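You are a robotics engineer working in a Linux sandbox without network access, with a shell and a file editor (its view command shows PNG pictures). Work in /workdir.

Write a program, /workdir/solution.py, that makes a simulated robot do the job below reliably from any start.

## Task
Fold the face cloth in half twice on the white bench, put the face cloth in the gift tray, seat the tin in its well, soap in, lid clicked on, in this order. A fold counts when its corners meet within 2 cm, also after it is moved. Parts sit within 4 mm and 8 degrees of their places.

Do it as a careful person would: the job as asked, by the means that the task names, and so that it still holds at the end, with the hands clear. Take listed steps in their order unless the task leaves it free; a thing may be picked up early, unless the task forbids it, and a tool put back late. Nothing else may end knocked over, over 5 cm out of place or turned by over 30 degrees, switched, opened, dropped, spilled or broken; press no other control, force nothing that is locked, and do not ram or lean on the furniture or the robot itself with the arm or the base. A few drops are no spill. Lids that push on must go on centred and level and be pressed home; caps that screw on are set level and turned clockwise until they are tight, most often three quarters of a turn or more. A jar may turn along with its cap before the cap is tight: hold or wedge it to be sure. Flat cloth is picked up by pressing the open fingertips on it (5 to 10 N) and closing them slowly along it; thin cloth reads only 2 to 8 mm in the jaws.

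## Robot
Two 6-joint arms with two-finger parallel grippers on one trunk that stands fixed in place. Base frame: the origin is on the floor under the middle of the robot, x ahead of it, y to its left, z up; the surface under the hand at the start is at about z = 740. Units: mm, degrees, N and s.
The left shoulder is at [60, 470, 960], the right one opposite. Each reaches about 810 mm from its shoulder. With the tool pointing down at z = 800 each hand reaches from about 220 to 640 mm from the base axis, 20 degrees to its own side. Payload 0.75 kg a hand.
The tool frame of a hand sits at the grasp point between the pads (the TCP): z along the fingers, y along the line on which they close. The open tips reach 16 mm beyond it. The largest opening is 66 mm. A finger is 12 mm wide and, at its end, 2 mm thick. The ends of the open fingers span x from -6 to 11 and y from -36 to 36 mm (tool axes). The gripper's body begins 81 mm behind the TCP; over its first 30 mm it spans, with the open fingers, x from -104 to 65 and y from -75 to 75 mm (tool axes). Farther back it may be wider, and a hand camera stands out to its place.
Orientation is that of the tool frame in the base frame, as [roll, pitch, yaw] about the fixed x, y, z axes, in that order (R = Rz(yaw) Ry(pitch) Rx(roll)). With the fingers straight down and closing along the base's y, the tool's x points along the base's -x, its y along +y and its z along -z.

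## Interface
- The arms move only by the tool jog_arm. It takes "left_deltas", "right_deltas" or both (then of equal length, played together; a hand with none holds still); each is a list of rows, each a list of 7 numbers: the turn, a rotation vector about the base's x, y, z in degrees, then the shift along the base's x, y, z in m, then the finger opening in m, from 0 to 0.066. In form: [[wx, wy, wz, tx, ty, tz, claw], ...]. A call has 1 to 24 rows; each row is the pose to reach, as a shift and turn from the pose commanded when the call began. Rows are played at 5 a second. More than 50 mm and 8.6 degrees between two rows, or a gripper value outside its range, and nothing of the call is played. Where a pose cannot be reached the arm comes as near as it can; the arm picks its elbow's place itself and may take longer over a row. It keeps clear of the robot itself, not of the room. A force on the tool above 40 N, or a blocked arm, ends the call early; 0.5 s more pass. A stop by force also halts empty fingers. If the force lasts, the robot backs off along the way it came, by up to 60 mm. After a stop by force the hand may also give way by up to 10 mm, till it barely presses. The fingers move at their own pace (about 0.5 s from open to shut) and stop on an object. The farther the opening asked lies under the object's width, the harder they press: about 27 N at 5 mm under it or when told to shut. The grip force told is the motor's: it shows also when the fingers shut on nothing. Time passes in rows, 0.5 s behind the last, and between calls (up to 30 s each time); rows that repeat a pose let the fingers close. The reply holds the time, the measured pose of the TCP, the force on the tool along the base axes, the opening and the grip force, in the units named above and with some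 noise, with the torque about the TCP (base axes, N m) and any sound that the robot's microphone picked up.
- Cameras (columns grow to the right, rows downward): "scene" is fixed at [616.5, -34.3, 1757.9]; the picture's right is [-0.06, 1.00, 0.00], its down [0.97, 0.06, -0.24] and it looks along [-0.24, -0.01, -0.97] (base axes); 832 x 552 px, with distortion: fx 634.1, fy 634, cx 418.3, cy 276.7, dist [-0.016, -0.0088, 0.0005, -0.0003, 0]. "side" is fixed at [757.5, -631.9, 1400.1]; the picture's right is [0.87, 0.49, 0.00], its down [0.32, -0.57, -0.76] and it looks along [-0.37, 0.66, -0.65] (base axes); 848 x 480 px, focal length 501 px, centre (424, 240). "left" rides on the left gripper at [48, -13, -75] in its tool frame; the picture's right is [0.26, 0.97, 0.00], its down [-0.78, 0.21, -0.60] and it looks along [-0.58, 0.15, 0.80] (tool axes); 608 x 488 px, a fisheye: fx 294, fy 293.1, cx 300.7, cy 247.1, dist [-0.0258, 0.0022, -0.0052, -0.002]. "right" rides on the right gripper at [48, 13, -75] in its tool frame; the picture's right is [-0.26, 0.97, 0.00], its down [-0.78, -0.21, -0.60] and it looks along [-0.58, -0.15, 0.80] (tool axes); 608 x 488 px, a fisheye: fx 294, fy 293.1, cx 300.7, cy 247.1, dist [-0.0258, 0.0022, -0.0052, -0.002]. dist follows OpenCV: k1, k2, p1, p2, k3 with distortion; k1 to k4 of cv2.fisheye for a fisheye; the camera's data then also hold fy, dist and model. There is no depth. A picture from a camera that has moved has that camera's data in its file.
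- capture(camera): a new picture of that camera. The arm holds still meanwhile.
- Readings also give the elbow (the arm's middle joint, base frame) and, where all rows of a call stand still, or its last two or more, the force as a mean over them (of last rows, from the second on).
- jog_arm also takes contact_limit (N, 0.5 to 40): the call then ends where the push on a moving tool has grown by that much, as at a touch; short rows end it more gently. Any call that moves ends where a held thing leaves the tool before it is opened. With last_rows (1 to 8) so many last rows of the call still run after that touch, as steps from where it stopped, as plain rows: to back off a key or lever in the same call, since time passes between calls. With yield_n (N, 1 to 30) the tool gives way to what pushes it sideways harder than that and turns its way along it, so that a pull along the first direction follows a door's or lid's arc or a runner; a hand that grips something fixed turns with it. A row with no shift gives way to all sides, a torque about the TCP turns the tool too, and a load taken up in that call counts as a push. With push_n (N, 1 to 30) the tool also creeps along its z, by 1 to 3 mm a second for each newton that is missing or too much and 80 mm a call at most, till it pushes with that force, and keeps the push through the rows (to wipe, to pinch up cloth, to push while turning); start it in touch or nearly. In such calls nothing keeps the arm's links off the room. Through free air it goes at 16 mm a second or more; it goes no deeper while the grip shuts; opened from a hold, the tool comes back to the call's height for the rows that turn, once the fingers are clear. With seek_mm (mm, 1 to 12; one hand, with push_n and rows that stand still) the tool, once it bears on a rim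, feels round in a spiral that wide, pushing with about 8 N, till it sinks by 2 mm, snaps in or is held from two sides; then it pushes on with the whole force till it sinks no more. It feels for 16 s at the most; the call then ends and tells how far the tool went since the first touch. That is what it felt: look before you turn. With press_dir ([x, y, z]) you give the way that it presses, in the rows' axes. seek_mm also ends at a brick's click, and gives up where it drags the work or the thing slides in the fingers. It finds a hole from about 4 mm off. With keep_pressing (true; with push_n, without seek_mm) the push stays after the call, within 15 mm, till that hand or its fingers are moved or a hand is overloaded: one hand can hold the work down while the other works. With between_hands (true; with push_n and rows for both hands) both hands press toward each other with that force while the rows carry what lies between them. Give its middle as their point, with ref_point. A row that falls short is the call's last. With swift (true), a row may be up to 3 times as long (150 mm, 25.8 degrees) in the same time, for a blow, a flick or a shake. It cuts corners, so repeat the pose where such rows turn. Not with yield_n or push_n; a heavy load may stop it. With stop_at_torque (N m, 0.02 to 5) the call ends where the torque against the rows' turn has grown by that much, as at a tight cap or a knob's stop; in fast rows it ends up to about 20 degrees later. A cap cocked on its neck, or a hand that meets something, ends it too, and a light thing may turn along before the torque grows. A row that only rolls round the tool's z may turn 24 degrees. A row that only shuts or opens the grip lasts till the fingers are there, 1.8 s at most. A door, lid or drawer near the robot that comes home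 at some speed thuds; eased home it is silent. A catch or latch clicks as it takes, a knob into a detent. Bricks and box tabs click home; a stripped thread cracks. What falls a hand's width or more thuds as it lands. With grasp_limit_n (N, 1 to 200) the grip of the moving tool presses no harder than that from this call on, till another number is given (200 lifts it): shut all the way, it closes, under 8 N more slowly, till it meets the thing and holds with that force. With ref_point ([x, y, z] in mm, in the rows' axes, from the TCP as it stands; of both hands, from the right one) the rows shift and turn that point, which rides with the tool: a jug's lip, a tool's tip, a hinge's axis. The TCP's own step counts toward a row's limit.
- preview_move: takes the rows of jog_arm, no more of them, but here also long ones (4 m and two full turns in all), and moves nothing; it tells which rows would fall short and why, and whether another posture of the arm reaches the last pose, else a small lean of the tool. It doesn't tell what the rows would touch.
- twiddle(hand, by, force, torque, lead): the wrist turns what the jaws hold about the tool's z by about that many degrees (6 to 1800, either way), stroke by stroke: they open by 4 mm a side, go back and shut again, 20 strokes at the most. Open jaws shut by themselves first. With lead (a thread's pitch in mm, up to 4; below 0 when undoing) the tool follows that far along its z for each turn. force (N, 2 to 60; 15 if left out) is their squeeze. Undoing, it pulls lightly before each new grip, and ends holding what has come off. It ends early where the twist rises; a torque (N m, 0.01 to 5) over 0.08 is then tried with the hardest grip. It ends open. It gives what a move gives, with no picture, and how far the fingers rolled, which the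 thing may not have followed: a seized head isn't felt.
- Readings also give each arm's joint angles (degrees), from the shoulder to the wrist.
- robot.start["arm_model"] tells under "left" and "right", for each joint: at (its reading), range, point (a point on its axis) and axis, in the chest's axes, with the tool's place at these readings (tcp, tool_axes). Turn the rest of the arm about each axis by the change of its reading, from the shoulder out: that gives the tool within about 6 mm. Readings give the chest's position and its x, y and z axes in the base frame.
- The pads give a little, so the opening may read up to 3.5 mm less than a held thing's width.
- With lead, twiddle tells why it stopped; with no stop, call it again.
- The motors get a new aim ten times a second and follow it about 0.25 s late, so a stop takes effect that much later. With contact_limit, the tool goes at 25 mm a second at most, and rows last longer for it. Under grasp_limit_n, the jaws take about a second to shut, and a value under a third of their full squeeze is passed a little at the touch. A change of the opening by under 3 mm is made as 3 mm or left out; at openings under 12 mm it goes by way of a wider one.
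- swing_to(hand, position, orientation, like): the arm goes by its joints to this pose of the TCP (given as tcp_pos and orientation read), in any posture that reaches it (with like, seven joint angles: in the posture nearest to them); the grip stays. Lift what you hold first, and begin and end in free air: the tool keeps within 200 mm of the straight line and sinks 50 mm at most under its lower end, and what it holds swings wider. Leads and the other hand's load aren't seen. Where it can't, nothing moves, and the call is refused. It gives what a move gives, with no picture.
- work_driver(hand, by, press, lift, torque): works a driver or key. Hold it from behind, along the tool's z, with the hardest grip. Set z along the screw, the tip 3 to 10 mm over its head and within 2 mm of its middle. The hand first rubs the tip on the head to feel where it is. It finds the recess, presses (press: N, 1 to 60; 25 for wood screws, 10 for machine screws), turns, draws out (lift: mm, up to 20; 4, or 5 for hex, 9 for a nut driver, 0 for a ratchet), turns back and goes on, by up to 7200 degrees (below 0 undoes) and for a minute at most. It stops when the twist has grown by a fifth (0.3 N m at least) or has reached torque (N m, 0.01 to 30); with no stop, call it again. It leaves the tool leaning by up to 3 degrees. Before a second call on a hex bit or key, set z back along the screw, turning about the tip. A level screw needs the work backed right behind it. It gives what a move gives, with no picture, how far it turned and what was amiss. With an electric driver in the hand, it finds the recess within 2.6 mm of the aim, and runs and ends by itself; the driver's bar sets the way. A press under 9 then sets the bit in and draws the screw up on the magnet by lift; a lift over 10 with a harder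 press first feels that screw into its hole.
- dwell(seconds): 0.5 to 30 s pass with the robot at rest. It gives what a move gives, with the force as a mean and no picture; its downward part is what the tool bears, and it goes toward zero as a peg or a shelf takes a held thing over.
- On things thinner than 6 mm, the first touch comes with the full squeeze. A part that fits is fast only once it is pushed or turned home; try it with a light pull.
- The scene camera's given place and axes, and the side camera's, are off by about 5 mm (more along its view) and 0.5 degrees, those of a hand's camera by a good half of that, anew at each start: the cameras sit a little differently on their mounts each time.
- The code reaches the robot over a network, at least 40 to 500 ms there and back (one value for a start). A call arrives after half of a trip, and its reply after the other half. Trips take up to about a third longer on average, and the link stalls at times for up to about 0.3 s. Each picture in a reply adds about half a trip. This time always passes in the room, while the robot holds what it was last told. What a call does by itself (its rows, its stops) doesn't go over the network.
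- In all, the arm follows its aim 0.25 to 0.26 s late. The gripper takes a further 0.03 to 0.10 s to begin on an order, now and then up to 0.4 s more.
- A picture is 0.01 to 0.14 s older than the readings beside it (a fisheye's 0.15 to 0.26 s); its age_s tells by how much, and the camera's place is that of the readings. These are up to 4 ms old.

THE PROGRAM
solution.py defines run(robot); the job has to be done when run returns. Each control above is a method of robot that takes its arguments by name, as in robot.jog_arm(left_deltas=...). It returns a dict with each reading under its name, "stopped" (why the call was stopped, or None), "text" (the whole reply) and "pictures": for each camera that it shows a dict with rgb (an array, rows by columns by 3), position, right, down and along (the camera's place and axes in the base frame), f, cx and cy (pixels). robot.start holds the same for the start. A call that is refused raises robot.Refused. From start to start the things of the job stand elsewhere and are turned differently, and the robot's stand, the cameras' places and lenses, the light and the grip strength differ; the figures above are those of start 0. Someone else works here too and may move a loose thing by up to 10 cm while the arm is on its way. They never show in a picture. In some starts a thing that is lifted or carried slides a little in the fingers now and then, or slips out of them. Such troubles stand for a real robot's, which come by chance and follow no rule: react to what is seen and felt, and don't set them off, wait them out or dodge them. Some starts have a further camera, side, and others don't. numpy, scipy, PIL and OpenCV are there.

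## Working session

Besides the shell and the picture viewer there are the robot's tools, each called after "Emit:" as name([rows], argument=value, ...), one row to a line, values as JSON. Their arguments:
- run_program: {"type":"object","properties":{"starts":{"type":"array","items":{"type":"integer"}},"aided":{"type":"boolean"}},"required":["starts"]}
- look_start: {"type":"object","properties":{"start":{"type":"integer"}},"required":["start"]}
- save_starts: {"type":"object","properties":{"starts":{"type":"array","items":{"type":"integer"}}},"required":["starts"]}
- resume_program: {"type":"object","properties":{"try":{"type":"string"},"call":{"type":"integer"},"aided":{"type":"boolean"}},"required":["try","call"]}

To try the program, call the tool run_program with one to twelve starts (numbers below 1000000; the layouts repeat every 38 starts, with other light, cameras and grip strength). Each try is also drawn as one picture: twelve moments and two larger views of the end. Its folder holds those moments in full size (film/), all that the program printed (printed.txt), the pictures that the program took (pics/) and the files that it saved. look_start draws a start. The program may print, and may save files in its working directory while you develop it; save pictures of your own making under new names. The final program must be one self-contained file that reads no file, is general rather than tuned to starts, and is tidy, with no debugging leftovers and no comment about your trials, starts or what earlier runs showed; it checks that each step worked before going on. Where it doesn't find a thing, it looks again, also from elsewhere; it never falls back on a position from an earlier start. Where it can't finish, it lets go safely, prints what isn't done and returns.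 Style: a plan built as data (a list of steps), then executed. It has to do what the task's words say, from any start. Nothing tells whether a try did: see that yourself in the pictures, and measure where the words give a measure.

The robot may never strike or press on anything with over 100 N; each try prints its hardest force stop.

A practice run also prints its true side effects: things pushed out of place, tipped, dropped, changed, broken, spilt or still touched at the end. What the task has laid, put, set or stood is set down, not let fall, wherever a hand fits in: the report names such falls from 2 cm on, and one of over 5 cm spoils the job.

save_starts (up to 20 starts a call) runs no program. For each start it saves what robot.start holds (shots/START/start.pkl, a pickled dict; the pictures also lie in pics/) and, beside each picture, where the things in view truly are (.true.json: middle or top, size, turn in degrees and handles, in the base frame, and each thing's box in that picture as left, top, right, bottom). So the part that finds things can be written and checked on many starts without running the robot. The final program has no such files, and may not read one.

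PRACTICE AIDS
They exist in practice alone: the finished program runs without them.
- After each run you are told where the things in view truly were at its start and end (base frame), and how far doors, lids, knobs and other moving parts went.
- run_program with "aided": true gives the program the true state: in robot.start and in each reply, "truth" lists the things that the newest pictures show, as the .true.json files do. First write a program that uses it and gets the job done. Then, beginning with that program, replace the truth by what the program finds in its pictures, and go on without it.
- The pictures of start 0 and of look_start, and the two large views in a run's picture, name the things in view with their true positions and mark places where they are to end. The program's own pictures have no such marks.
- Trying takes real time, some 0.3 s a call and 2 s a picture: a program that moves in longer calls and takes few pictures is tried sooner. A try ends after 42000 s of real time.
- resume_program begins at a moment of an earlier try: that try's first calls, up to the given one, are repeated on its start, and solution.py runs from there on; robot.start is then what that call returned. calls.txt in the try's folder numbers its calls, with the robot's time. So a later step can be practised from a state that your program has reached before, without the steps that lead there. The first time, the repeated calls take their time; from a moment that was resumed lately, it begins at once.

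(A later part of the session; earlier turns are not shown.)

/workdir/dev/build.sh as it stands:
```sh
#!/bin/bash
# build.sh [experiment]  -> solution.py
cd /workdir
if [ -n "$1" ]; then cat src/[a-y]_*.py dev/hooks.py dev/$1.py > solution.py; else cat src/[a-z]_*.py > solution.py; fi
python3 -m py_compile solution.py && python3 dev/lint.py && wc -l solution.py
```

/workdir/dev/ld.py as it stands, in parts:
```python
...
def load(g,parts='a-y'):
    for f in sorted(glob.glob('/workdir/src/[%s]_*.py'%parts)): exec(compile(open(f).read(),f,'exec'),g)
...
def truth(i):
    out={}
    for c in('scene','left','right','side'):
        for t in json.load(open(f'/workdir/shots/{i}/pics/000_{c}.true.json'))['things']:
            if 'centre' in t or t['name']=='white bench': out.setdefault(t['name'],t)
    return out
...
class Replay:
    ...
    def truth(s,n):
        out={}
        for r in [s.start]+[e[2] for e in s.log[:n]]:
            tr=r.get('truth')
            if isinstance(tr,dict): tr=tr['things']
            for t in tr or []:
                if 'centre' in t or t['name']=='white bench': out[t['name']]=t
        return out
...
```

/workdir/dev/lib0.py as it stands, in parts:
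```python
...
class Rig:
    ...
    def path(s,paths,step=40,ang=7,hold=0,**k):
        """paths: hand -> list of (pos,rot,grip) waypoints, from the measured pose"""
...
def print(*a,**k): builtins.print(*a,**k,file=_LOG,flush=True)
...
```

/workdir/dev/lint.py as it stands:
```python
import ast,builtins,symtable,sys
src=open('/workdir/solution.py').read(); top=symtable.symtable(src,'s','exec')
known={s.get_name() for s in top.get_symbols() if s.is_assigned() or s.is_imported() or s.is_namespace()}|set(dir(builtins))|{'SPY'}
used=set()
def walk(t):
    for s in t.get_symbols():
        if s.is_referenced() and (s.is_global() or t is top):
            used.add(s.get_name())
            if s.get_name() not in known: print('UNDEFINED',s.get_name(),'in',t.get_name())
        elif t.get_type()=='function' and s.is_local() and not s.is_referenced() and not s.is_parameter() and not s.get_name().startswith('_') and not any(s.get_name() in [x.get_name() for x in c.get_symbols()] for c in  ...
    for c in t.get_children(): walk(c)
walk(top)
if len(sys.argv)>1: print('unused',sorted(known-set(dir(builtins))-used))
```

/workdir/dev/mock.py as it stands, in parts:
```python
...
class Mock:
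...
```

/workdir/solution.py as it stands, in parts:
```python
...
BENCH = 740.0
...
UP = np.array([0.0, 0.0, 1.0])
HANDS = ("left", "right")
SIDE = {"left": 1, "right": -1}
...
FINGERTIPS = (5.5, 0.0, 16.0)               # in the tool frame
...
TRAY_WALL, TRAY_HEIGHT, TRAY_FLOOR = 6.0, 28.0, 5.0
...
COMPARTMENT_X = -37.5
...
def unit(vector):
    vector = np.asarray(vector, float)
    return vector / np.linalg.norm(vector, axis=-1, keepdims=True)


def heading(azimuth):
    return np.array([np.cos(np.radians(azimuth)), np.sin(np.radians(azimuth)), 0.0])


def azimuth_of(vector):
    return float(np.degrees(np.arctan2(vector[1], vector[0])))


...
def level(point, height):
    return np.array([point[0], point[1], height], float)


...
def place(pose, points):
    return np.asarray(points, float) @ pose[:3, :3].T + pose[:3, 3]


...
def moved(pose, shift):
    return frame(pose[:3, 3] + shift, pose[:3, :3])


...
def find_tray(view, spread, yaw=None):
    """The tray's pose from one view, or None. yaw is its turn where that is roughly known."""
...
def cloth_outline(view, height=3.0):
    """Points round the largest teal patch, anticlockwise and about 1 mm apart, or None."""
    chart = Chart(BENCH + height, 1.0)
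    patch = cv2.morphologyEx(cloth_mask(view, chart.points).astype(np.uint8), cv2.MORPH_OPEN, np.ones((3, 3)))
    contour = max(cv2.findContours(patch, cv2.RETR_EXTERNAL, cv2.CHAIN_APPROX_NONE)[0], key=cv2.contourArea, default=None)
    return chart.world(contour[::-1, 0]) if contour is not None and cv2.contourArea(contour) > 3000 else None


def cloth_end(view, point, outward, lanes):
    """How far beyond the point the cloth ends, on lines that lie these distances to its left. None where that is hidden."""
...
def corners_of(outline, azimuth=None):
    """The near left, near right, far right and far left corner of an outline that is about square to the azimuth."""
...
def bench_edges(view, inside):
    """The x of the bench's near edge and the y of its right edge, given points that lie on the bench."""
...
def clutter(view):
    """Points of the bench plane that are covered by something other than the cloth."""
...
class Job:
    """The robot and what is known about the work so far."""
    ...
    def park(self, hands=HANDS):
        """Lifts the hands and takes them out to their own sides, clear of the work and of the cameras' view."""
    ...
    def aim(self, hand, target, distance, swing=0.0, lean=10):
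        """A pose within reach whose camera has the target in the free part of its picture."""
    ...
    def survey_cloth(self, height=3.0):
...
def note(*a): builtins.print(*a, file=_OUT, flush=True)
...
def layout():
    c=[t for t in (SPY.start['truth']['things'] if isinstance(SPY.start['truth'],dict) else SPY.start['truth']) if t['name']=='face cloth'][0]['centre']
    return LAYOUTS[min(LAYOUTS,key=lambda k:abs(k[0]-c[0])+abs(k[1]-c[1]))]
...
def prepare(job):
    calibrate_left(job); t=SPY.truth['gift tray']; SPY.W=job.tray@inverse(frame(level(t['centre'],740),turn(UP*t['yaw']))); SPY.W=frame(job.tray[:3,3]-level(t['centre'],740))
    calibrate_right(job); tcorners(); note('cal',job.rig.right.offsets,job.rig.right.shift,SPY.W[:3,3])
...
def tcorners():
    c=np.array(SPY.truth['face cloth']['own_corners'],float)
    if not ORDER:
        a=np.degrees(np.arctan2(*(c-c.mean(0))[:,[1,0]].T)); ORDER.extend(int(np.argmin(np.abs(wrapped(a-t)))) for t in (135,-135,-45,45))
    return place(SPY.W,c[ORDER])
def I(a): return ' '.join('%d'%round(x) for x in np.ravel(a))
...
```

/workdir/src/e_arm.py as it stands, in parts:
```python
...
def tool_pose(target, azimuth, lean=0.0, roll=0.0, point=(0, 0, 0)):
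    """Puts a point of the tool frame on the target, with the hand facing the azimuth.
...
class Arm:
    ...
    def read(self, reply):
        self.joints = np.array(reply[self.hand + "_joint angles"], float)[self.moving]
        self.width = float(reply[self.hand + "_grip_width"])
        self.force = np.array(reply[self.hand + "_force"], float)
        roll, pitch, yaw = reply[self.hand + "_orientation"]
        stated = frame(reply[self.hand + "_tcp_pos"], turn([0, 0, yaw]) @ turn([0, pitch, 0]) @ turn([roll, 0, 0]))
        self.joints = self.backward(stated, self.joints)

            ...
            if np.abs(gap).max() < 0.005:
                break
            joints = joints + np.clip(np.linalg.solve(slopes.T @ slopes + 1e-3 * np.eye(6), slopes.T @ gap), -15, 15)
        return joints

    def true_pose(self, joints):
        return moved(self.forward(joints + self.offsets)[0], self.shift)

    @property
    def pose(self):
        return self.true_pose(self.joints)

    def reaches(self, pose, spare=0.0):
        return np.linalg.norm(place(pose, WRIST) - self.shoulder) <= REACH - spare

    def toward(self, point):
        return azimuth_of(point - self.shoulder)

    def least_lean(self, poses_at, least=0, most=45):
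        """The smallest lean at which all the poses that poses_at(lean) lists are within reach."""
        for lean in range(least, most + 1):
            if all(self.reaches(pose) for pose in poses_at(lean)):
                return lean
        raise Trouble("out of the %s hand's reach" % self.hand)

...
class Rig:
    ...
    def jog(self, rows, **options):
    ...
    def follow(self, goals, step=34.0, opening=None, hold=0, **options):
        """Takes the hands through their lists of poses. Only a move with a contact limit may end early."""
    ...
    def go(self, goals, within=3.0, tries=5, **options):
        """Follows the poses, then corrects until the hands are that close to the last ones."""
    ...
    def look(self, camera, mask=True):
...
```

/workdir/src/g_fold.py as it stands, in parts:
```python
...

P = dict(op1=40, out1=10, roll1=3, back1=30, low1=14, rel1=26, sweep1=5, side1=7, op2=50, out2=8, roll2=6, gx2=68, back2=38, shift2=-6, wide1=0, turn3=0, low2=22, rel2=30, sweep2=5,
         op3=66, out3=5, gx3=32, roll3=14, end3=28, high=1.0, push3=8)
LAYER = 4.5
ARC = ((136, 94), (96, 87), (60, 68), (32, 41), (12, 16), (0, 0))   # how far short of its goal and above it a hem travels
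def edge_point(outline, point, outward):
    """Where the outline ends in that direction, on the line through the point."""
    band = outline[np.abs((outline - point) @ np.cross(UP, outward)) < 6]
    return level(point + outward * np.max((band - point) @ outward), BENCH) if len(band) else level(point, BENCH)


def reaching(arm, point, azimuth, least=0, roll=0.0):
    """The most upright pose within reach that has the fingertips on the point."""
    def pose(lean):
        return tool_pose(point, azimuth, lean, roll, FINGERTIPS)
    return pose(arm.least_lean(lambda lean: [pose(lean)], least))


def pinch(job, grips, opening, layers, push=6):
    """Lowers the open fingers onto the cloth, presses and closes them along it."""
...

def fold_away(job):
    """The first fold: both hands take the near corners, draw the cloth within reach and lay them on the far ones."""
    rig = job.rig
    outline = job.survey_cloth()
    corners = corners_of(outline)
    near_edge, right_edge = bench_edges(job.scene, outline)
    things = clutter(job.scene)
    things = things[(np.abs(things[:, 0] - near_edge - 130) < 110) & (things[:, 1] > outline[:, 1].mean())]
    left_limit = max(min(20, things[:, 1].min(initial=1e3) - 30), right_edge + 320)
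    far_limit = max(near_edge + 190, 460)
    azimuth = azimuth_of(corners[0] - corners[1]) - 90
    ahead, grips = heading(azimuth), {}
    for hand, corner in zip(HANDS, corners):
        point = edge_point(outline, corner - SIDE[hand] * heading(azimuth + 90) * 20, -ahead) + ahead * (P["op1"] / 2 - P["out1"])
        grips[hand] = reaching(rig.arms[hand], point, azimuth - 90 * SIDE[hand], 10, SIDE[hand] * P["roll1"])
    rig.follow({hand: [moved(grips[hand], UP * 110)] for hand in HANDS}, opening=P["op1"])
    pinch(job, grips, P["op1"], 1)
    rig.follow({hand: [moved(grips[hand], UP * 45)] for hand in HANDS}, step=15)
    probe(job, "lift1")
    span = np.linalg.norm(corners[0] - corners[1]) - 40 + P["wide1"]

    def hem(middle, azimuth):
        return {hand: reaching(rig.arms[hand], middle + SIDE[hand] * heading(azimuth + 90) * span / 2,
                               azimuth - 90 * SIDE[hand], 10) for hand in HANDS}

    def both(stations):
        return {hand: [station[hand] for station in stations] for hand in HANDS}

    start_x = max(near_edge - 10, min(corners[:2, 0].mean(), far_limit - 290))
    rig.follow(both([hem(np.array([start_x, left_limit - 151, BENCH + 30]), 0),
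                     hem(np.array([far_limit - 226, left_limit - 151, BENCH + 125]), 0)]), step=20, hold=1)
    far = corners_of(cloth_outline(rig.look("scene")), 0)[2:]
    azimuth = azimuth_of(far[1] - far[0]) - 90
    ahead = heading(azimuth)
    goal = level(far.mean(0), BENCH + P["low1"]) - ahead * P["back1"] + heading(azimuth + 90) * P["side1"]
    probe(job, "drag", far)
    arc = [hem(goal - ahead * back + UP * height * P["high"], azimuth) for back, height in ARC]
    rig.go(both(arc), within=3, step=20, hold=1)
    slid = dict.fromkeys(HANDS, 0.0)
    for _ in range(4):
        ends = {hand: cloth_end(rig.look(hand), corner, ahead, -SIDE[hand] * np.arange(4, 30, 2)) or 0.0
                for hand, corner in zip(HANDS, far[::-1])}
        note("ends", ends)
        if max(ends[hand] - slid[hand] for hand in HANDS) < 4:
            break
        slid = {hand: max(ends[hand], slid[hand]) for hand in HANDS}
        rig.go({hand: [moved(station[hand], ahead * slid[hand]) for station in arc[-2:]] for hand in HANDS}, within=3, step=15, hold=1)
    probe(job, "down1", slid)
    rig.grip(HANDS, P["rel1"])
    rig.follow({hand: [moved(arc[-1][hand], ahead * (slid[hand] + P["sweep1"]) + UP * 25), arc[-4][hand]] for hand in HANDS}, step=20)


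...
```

```bash
cd /workdir; cp src/g_fold.py dev/g_fold_014.py; python3 - <<'E'
s=open('src/g_fold.py').read()
head=s[:s.index('def fold_away')]
head=head[:head.index('P = dict')]+'''P = dict(op1=40, out1=6.5, roll1=3, back1=31, low1=14, rel1=26, sweep1=5, side1=3.5, wide1=10, op2=50, out2=8, roll2=6, gx2=68, back2=39, low2=22, rel2=30, sweep2=5,
         op3=66, out3=5, gx3=32, roll3=14, end3=28, push3=8, z3=10, keep3=0, press3=0, away3=0)
'''+head[head.index('LAYER = 4.5'):]
body='''def fold_away(job):
    """The first fold: both hands take the near corners, draw the cloth within reach and lay them on the far ones."""
    rig = job.rig
    outline = job.survey_cloth()
    corners = corners_of(outline)
    near_edge, right_edge = bench_edges(job.scene, outline)
    things = clutter(job.scene)
    things = things[(np.abs(things[:, 0] - near_edge - 130) < 110) & (things[:, 1] > outline[:, 1].mean())]
    left_limit = max(min(20, things[:, 1].min(initial=1e3) - 30), right_edge + 320)
    far_limit = max(near_edge + 190, 460)
    across = unit(corners[0] - corners[1])
    azimuth = azimuth_of(across) - 90
    ahead, grips = heading(azimuth), {}
    for hand, corner in zip(HANDS, corners):
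        point = edge_point(outline, corner - SIDE[hand] * across * 20, -ahead) + ahead * (P["op1"] / 2 - P["out1"])
        grips[hand] = reaching(rig.arms[hand], point, azimuth - 90 * SIDE[hand], 10, SIDE[hand] * P["roll1"])
    rig.follow({hand: [moved(grips[hand], UP * 110)] for hand in HANDS}, opening=P["op1"])
    pinch(job, grips, P["op1"], 1)
    span = (rig.left.tips - rig.right.tips) @ across + P["wide1"]
    offset = ((rig.left.tips + rig.right.tips) / 2 - corners[:2].mean(0)) @ across + P["side1"]
    rig.follow({hand: [moved(grips[hand], UP * 45)] for hand in HANDS}, step=15)
    probe(job, "lift1")

    def hem(middle, azimuth):
        return {hand: reaching(rig.arms[hand], middle + SIDE[hand] * heading(azimuth + 90) * span / 2,
                               azimuth - 90 * SIDE[hand], 10) for hand in HANDS}

    def both(stations):
        return {hand: [station[hand] for station in stations] for hand in HANDS}

    start_x = max(near_edge - 10, min(corners[:2, 0].mean(), far_limit - 290))
    rig.follow(both([hem(np.array([start_x, left_limit - 151, BENCH + 30]), 0),
                     hem(np.array([far_limit - 226, left_limit - 151, BENCH + 125]), 0)]), step=20, hold=1)
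    far = corners_of(cloth_outline(rig.look("scene")), 0)[2:]
    azimuth = azimuth_of(far[1] - far[0]) - 90
    ahead = heading(azimuth)
    goal = level(far.mean(0), BENCH + P["low1"]) - ahead * P["back1"] + heading(azimuth + 90) * offset
    probe(job, "drag", far)
    arc = [hem(goal - ahead * back + UP * height, azimuth) for back, height in ARC]
    extra = {hand: np.interp(rig.arms[hand].width, [2.65, 2.95], [15, 0]) for hand in HANDS}
    rig.go({hand: [moved(station[hand], ahead * extra[hand]) for station in arc] for hand in HANDS}, within=3, step=20, hold=1)
    slid = dict.fromkeys(HANDS, 0.0)
    for _ in range(4):
        ends = {hand: cloth_end(rig.look(hand), corner, ahead, -SIDE[hand] * np.arange(4, 30, 2)) or 0.0
                for hand, corner in zip(HANDS, far[::-1])}
        note("ends", ends, extra)
        if max(ends[hand] - slid[hand] for hand in HANDS) < 4:
            break
        slid = {hand: max(ends[hand], slid[hand]) for hand in HANDS}
        rig.go({hand: [moved(station[hand], ahead * (slid[hand] + extra[hand])) for station in arc[-2:]] for hand in HANDS},
               within=3, step=15, hold=1)
    probe(job, "down1", slid)
    rig.grip(HANDS, P["rel1"])
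    rig.follow({hand: [moved(arc[-1][hand], ahead * (slid[hand] + extra[hand] + P["sweep1"]) + UP * 25), arc[-4][hand]]
                for hand in HANDS}, step=20)


def fold_across(job):
    """The second fold: the right hand takes the middle of the right edge and lays it on the left one."""
    rig, arm = job.rig, job.rig.right
    outline = job.survey_cloth(6.0)
    corners = corners_of(outline)
    probe(job, "fold1", corners)
    across = unit(corners[3] - corners[2])
    azimuth = azimuth_of(across) - 90
    ahead = heading(azimuth)
    point = edge_point(outline, corners[2] - ahead * P["gx2"], -across) + across * (P["op2"] / 2 - P["out2"])
    grip = reaching(arm, point, azimuth, 0, P["roll2"])
    rig.follow({"right": [moved(grip, UP * 90)], "left": [job.aim("left", corners[3] - across * 10, 220, -15, 25)]}, opening=P["op2"])
    pinch(job, {"right": grip}, P["op2"], 2, 7)
    offset = ahead * ((arm.tips - corners[2]) @ ahead) - across * P["back2"] + UP * P["low2"]
    rig.follow({"right": [moved(grip, UP * 35 + across * 20)]}, step=15)
    probe(job, "lift2")
    corner, stations = level(corners[3], BENCH), ((205, 55), (175, 78)) + ARC[:-2]
    rig.follow({"right": [reaching(arm, corner + offset - across * back + UP * height, azimuth) for back, height in stations]},
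               step=20, hold=1)
    stations = ARC[-2:]
    for _ in range(5):
        view = rig.look("left")
        left = cloth_end(view, corner + UP * 3, across, np.arange(8, 30, 2)) or 0.0
        far = cloth_end(view, corner + UP * 6 + across * left, ahead, -np.arange(6, 22, 2)) or 0.0
        corner = corner + across * left + ahead * far
        gap = corner + offset - arm.tips
        probe(job, "aim2", (corner, gap))
        if np.hypot(*gap[:2]) < 3:
            break
        rig.follow({"right": [reaching(arm, corner + offset - across * back + UP * height, azimuth) for back, height in stations]},
                   step=15, hold=1)
        stations = ((0, 0),) if gap @ across < 5 else ((5, 10), (0, 0))
    probe(job, "down2")
    rig.grip(["right"], P["rel2"])
    rig.follow({"right": [reaching(arm, corner + offset + across * P["sweep2"] + UP * 25, azimuth),
                          reaching(arm, corner + offset + UP * 90 - across * 40, azimuth)]}, step=20)


def carry_cloth(job, bench=False):
    """The left hand takes all layers at the open side and lays the cloth into the tray's compartment."""
    rig, arm = job.rig, job.rig.left
    outline = job.survey_cloth(10.0)
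    corners = corners_of(outline)
    probe(job, "fold2", corners)
    azimuth = azimuth_of(corners[3] - corners[0])
    ahead, across = heading(azimuth), heading(azimuth + 90)
    half = P["op3"] / 2 * np.array([np.cos(np.radians(P["roll3"])), np.sin(np.radians(P["roll3"]))])
    point = edge_point(outline, corners[3] - ahead * P["gx3"], across) - across * (half[0] - P["out3"]) + UP * half[1]
    offset = (point - corners.mean(0)) @ ahead
    yaw = azimuth_of(job.tray[:3, 0]) + 90
    middle = place(job.tray, (COMPARTMENT_X, 0, TRAY_FLOOR))
    if bench:
        yaw, middle = 0, level(corners.mean(0), BENCH) + across * (48 - P["end3"])
    stations = [(point, azimuth), (point + UP * 60 - across * 10, azimuth), (point + UP * 175 - across * 10, azimuth)]
    stations += [(middle + heading(yaw) * offset + heading(yaw + 90) * (P["end3"] - back) + UP * height, yaw)
                 for back, height in ((85, 180), (70, 125), (45, 85), (20, 50), (5, 25), (0, P["z3"]))]
    lean = arm.least_lean(lambda lean: [tool_pose(*stations[end], lean, -P["roll3"], FINGERTIPS) for end in (0, -1)])
    grip, *path = [reaching(arm, *station, lean, -P["roll3"]) for station in stations]
    rig.follow({"left": [moved(grip, UP * 90)]}, opening=P["op3"])
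    pinch(job, {"left": grip}, P["op3"], 4, P["push3"])
    probe(job, "pinch3")
    rig.follow({"left": path[:2]}, step=15)
    rig.follow({"left": path[2:3]}, step=22, hold=1)
    probe(job, "over3")
    rig.go({"left": path[3:]}, within=2.5, tries=3, step=15, hold=1)
    probe(job, "down3", yaw)
    outward = heading(yaw + 90)
    press = dict(push_n=P["press3"], press_dir=[0, 0, -1]) if P["press3"] else {}
    rig.jog({"left": [[0.0] * 3 + [*map(float, outward * P["keep3"] * (opening - 11) / 2000), opening / 1000]
                      for opening in (18, 28, 38, 48, 58, 66, 66)]}, **press)
    probe(job, "open3")
    rig.follow({"left": [moved(arm.pose, UP * 30 + outward * P["away3"]), moved(arm.pose, UP * 100)]}, step=20)
    job.park()
    probe(job, "carried")
'''
open('src/g_fold.py','w').write(head+body)
s=open('src/e_arm.py').read()
s=s.replace('''    def reaches(self''','''    @property
    def tips(self):
        return place(self.pose, FINGERTIPS)

    def reaches(self''')
open('src/e_arm.py','w').write(s)
E
cat > dev/x6.py <<'E'
def probe(job,tag,data=None):
    rig=job.rig
    for c in {'down1':['left','right'],'down3':['left'],'open3':['left']}.get(tag,[]): rig.look(c)
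    c=tcorners(); tips={h:a.tips for h,a in rig.arms.items()}
    SPY.extra.setdefault('probe',[]).append((tag,len(SPY.log),c,tips,{h:a.width for h,a in rig.arms.items()},data,SPY.truth['face cloth']['top_z'],dict(P)))
    note('##',tag,c.round().tolist(),tips,data)
    if tag=='fold1': print(tag,*[I((c[k]-c[3-k])[:2]) for k in (0,1)],sep='|',end=' ')
    if tag in('fold2','end'): print(*[I((c[k]-c[3])[:2]) for k in (0,1,2)],'=%d'%np.linalg.norm(c[:,None,:2]-c[:,:2],axis=2).max(),sep='|',end=' ')
VARIANTS=[dict(),dict(keep3=1),dict(press3=4),dict(gx3=72)]
STARTS=[0,2,5,9,12,13,15,17,21,26,31,33]
def experiment(job):
    k=STARTS.index(layout()); base=dict(P)
    prepare(job); fold_away(job); fold_across(job)
    for cycle in range(3):
        v=(k+cycle)%4; P.update(base); P.update(VARIANTS[v],variant=v); carry_cloth(job,cycle<2)
    job.rig.look('scene'); probe(job,'end')
E
cat > dev/m6.py <<'E'
import sys,json,traceback; sys.path.insert(0,'/workdir/dev'); from mock import *
import os; os.chdir('/tmp')
G={}; exec(open('/workdir/solution.py').read(),G); globals().update({k:v for k,v in G.items() if k[0]!='_'})
G['probe']=G['note']=lambda *a,**k:None
def rect(c,w,h,az=0):
    P=[c+heading(az)*a*w/2+heading(az+90)*b*h/2 for a,b in((-1,1),(-1,-1),(1,-1),(1,1),(-1,1))]
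    return np.vstack([np.linspace(p,q,int(np.linalg.norm(q-p)),endpoint=False) for p,q in zip(P,P[1:])])
for n in map(int,sys.argv[1:]) if sys.argv[1:] else range(38):
    m=Mock(G,n); job=Job(m)
    try:
        job.park(); job.scene=job.rig.look('scene'); job.tray=find_tray(job.scene,[15,15,8,.5,.5,5]).pose
        T=json.load(open('/workdir/shots/%d/pics/000_scene.true.json'%n))['things']
        pts=np.vstack([np.array(t['centre'])-[0,30,0] for t in T if 'centre' in t and t['name'] in('soap tin','soap tin lid','round soap')]+[np.array(t['centre'])-[0,135,0] for t in T if 'centre' in t and t['name']=='tin board']+[place(job.tray,(151,-111,0))])
        G['clutter']=lambda v:pts
        C=np.array([t for t in T if t['name']=='face cloth'][0]['own_corners'],float); o0=rect(C.mean(0),303,303,(azimuth_of(C[1]-C[0])+45)%90-45)
        e,r=bench_edges(job.scene,o0); ll=max(min(20,pts[:,1].min()-30),r+320); far=max(e+190,460)
        o1=rect(np.array([far-76,ll-151,743]),152,302); o2=rect(np.array([far-76,ll-76,743]),152,152)
        G['cloth_outline']=lambda v,h=3:o1; G['cloth_end']=lambda *a:0
        for f,o in((fold_away,o0),(fold_across,o1),(lambda j:carry_cloth(j,True),o2),(carry_cloth,o2)):
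            job.survey_cloth=lambda h=3,o=o:(job.park(),o)[1]; f(job)
        print('%d:%d,%d'%(n,e,ll),m.worst[:1] or '',end=' ')
    except Exception: print('\n',n,[l.strip()[17:60] for l in traceback.format_exc().split('\n') if 'line' in l][1:4],traceback.format_exc().split('\n')[-2])
E
dev/build.sh x6 && python3 dev/m6.py
```

```text
1097 solution.py
0:270,20  
 1 ['v/m6.py", line 19, in <lambda>', 'line 1012, in carry_cloth', 'line 879, in reaching'] Trouble: out of the left hand's reach
2:276,20  3:276,20  4:278,20  
 5 ['v/m6.py", line 19, in <lambda>', 'line 1012, in carry_cloth', 'line 879, in reaching'] Trouble: out of the left hand's reach

 6 ['v/m6.py", line 19, in <lambda>', 'line 1012, in carry_cloth', 'line 879, in reaching'] Trouble: out of the left hand's reach

 7 ['v/m6.py", line 19, in <lambda>', 'line 1012, in carry_cloth', 'line 879, in reaching'] Trouble: out of the left hand's reach

 8 ['v/m6.py", line 19, in <lambda>', 'line 1012, in carry_cloth', 'line 879, in reaching'] Trouble: out of the left hand's reach
9:230,20  
 10 ['v/m6.py", line 19, in <lambda>', 'line 1012, in carry_cloth', 'line 879, in reaching'] Trouble: out of the left hand's reach
11:278,20  12:268,20  13:222,20  14:326,84  
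 15 ['v/m6.py", line 19, in <lambda>', 'line 1012, in carry_cloth', 'line 879, in reaching'] Trouble: out of the left hand's reach
16:278,20  
 17 ['v/m6.py", line 19, in <lambda>', 'line 1012, in carry_cloth', 'line 879, in reaching'] Trouble: out of the left hand's reach

 18 ['v/m6.py", line 19, in <lambda>', 'line 1012, in carry_cloth', 'line 879, in reaching'] Trouble: out of the left hand's reach

 19 ['v/m6.py", line 19, in <lambda>', 'line 1012, in carry_cloth', 'line 879, in reaching'] Trouble: out of the left hand's reach

 20 ['v/m6.py", line 19, in <lambda>', 'line 1012, in carry_cloth', 'line 879, in reaching'] Trouble: out of the left hand's reach
21:276,34  
 22 ['v/m6.py", line 19, in <lambda>', 'line 1012, in carry_cloth', 'line 879, in reaching'] Trouble: out of the left hand's reach

 23 ['v/m6.py", line 19, in <lambda>', 'line 1012, in carry_cloth', 'line 879, in reaching'] Trouble: out of the left hand's reach
24:280,20  25:276,20  26:274,20  27:274,20  
 28 ['v/m6.py", line 19, in <lambda>', 'line 1012, in carry_cloth', 'line 879, in reaching'] Trouble: out of the left hand's reach

 29 ['v/m6.py", line 19, in <lambda>', 'line 1012, in carry_cloth', 'line 879, in reaching'] Trouble: out of the left hand's reach
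30:238,34  31:232,20  
 32 ['v/m6.py", line 19, in <lambda>', 'line 1012, in carry_cloth', 'line 879, in reaching'] Trouble: out of the left hand's reach
33:268,20  34:270,20  
 35 ['v/m6.py", line 19, in <lambda>', 'line 1012, in carry_cloth', 'line 879, in reaching'] Trouble: out of the left hand's reach

 36 ['v/m6.py", line 19, in <lambda>', 'line 1012, in carry_cloth', 'line 879, in reaching'] Trouble: out of the left hand's reach

 37 ['v/m6.py", line 19, in <lambda>', 'line 1012, in carry_cloth', 'line 879, in reaching'] Trouble: out of the left hand's reach
```

```bash
cd /workdir; python3 - <<'E'
s=open('src/g_fold.py').read()
s=s.replace('''def carry_cloth(job, bench=False):''','''def carry_cloth(job, again=False):''')
s=s.replace('''    outline = job.survey_cloth(10.0)
    corners = corners_of(outline)
''','''    outline = job.survey_cloth(10.0 + again * TRAY_FLOOR)
    corners = corners_of(outline, azimuth_of(job.tray[:3, 0]) + 90 if again else None)
''')
s=s.replace('''+ UP * half[1]
''','''+ UP * (half[1] + again * TRAY_FLOOR)
''')
s=s.replace('''    if bench:
        yaw, middle = 0, level(corners.mean(0), BENCH) + across * (48 - P["end3"])
''','')
open('src/g_fold.py','w').write(s)
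E
sed -i 's/carry_cloth(job,cycle<2)/carry_cloth(job,cycle>0)/' dev/x6.py
sed -i 's/(lambda j:carry_cloth(j,True),o2),(carry_cloth,o2))/(carry_cloth,o2),(lambda j:carry_cloth(j,True),rect(place(job.tray,(COMPARTMENT_X,0,10)),152,152,azimuth_of(job.tray[:3,0])+90)))/; s/for l in traceback.format_exc().split(.\\n.) if .line. in l\]\[1:4\]/for l in traceback.format_exc().split("\\n") if "line" in l][1:3]/' dev/m6.py
dev/build.sh x6 && python3 dev/m6.py
```

```text
1095 solution.py
0:270,20  1:228,-27  2:276,20  3:276,20  4:278,20  5:326,20  6:282,20  7:288,-5  8:288,-10  9:230,20  10:284,20  11:278,20  12:268,20  13:222,20  14:326,84  15:274,10  16:278,20  17:232,-20  18:340,20  19:278,13  20:274,-10  21:276,34  22:286,20  23:282,20  24:280,20  25:276,20  26:274,20  27:274,20  28:288,20  29:280,10  30:238,34  31:232,20  32:288,20  33:268,20  34:270,20  35:330,20  36:286,20  37:292,-44  
```

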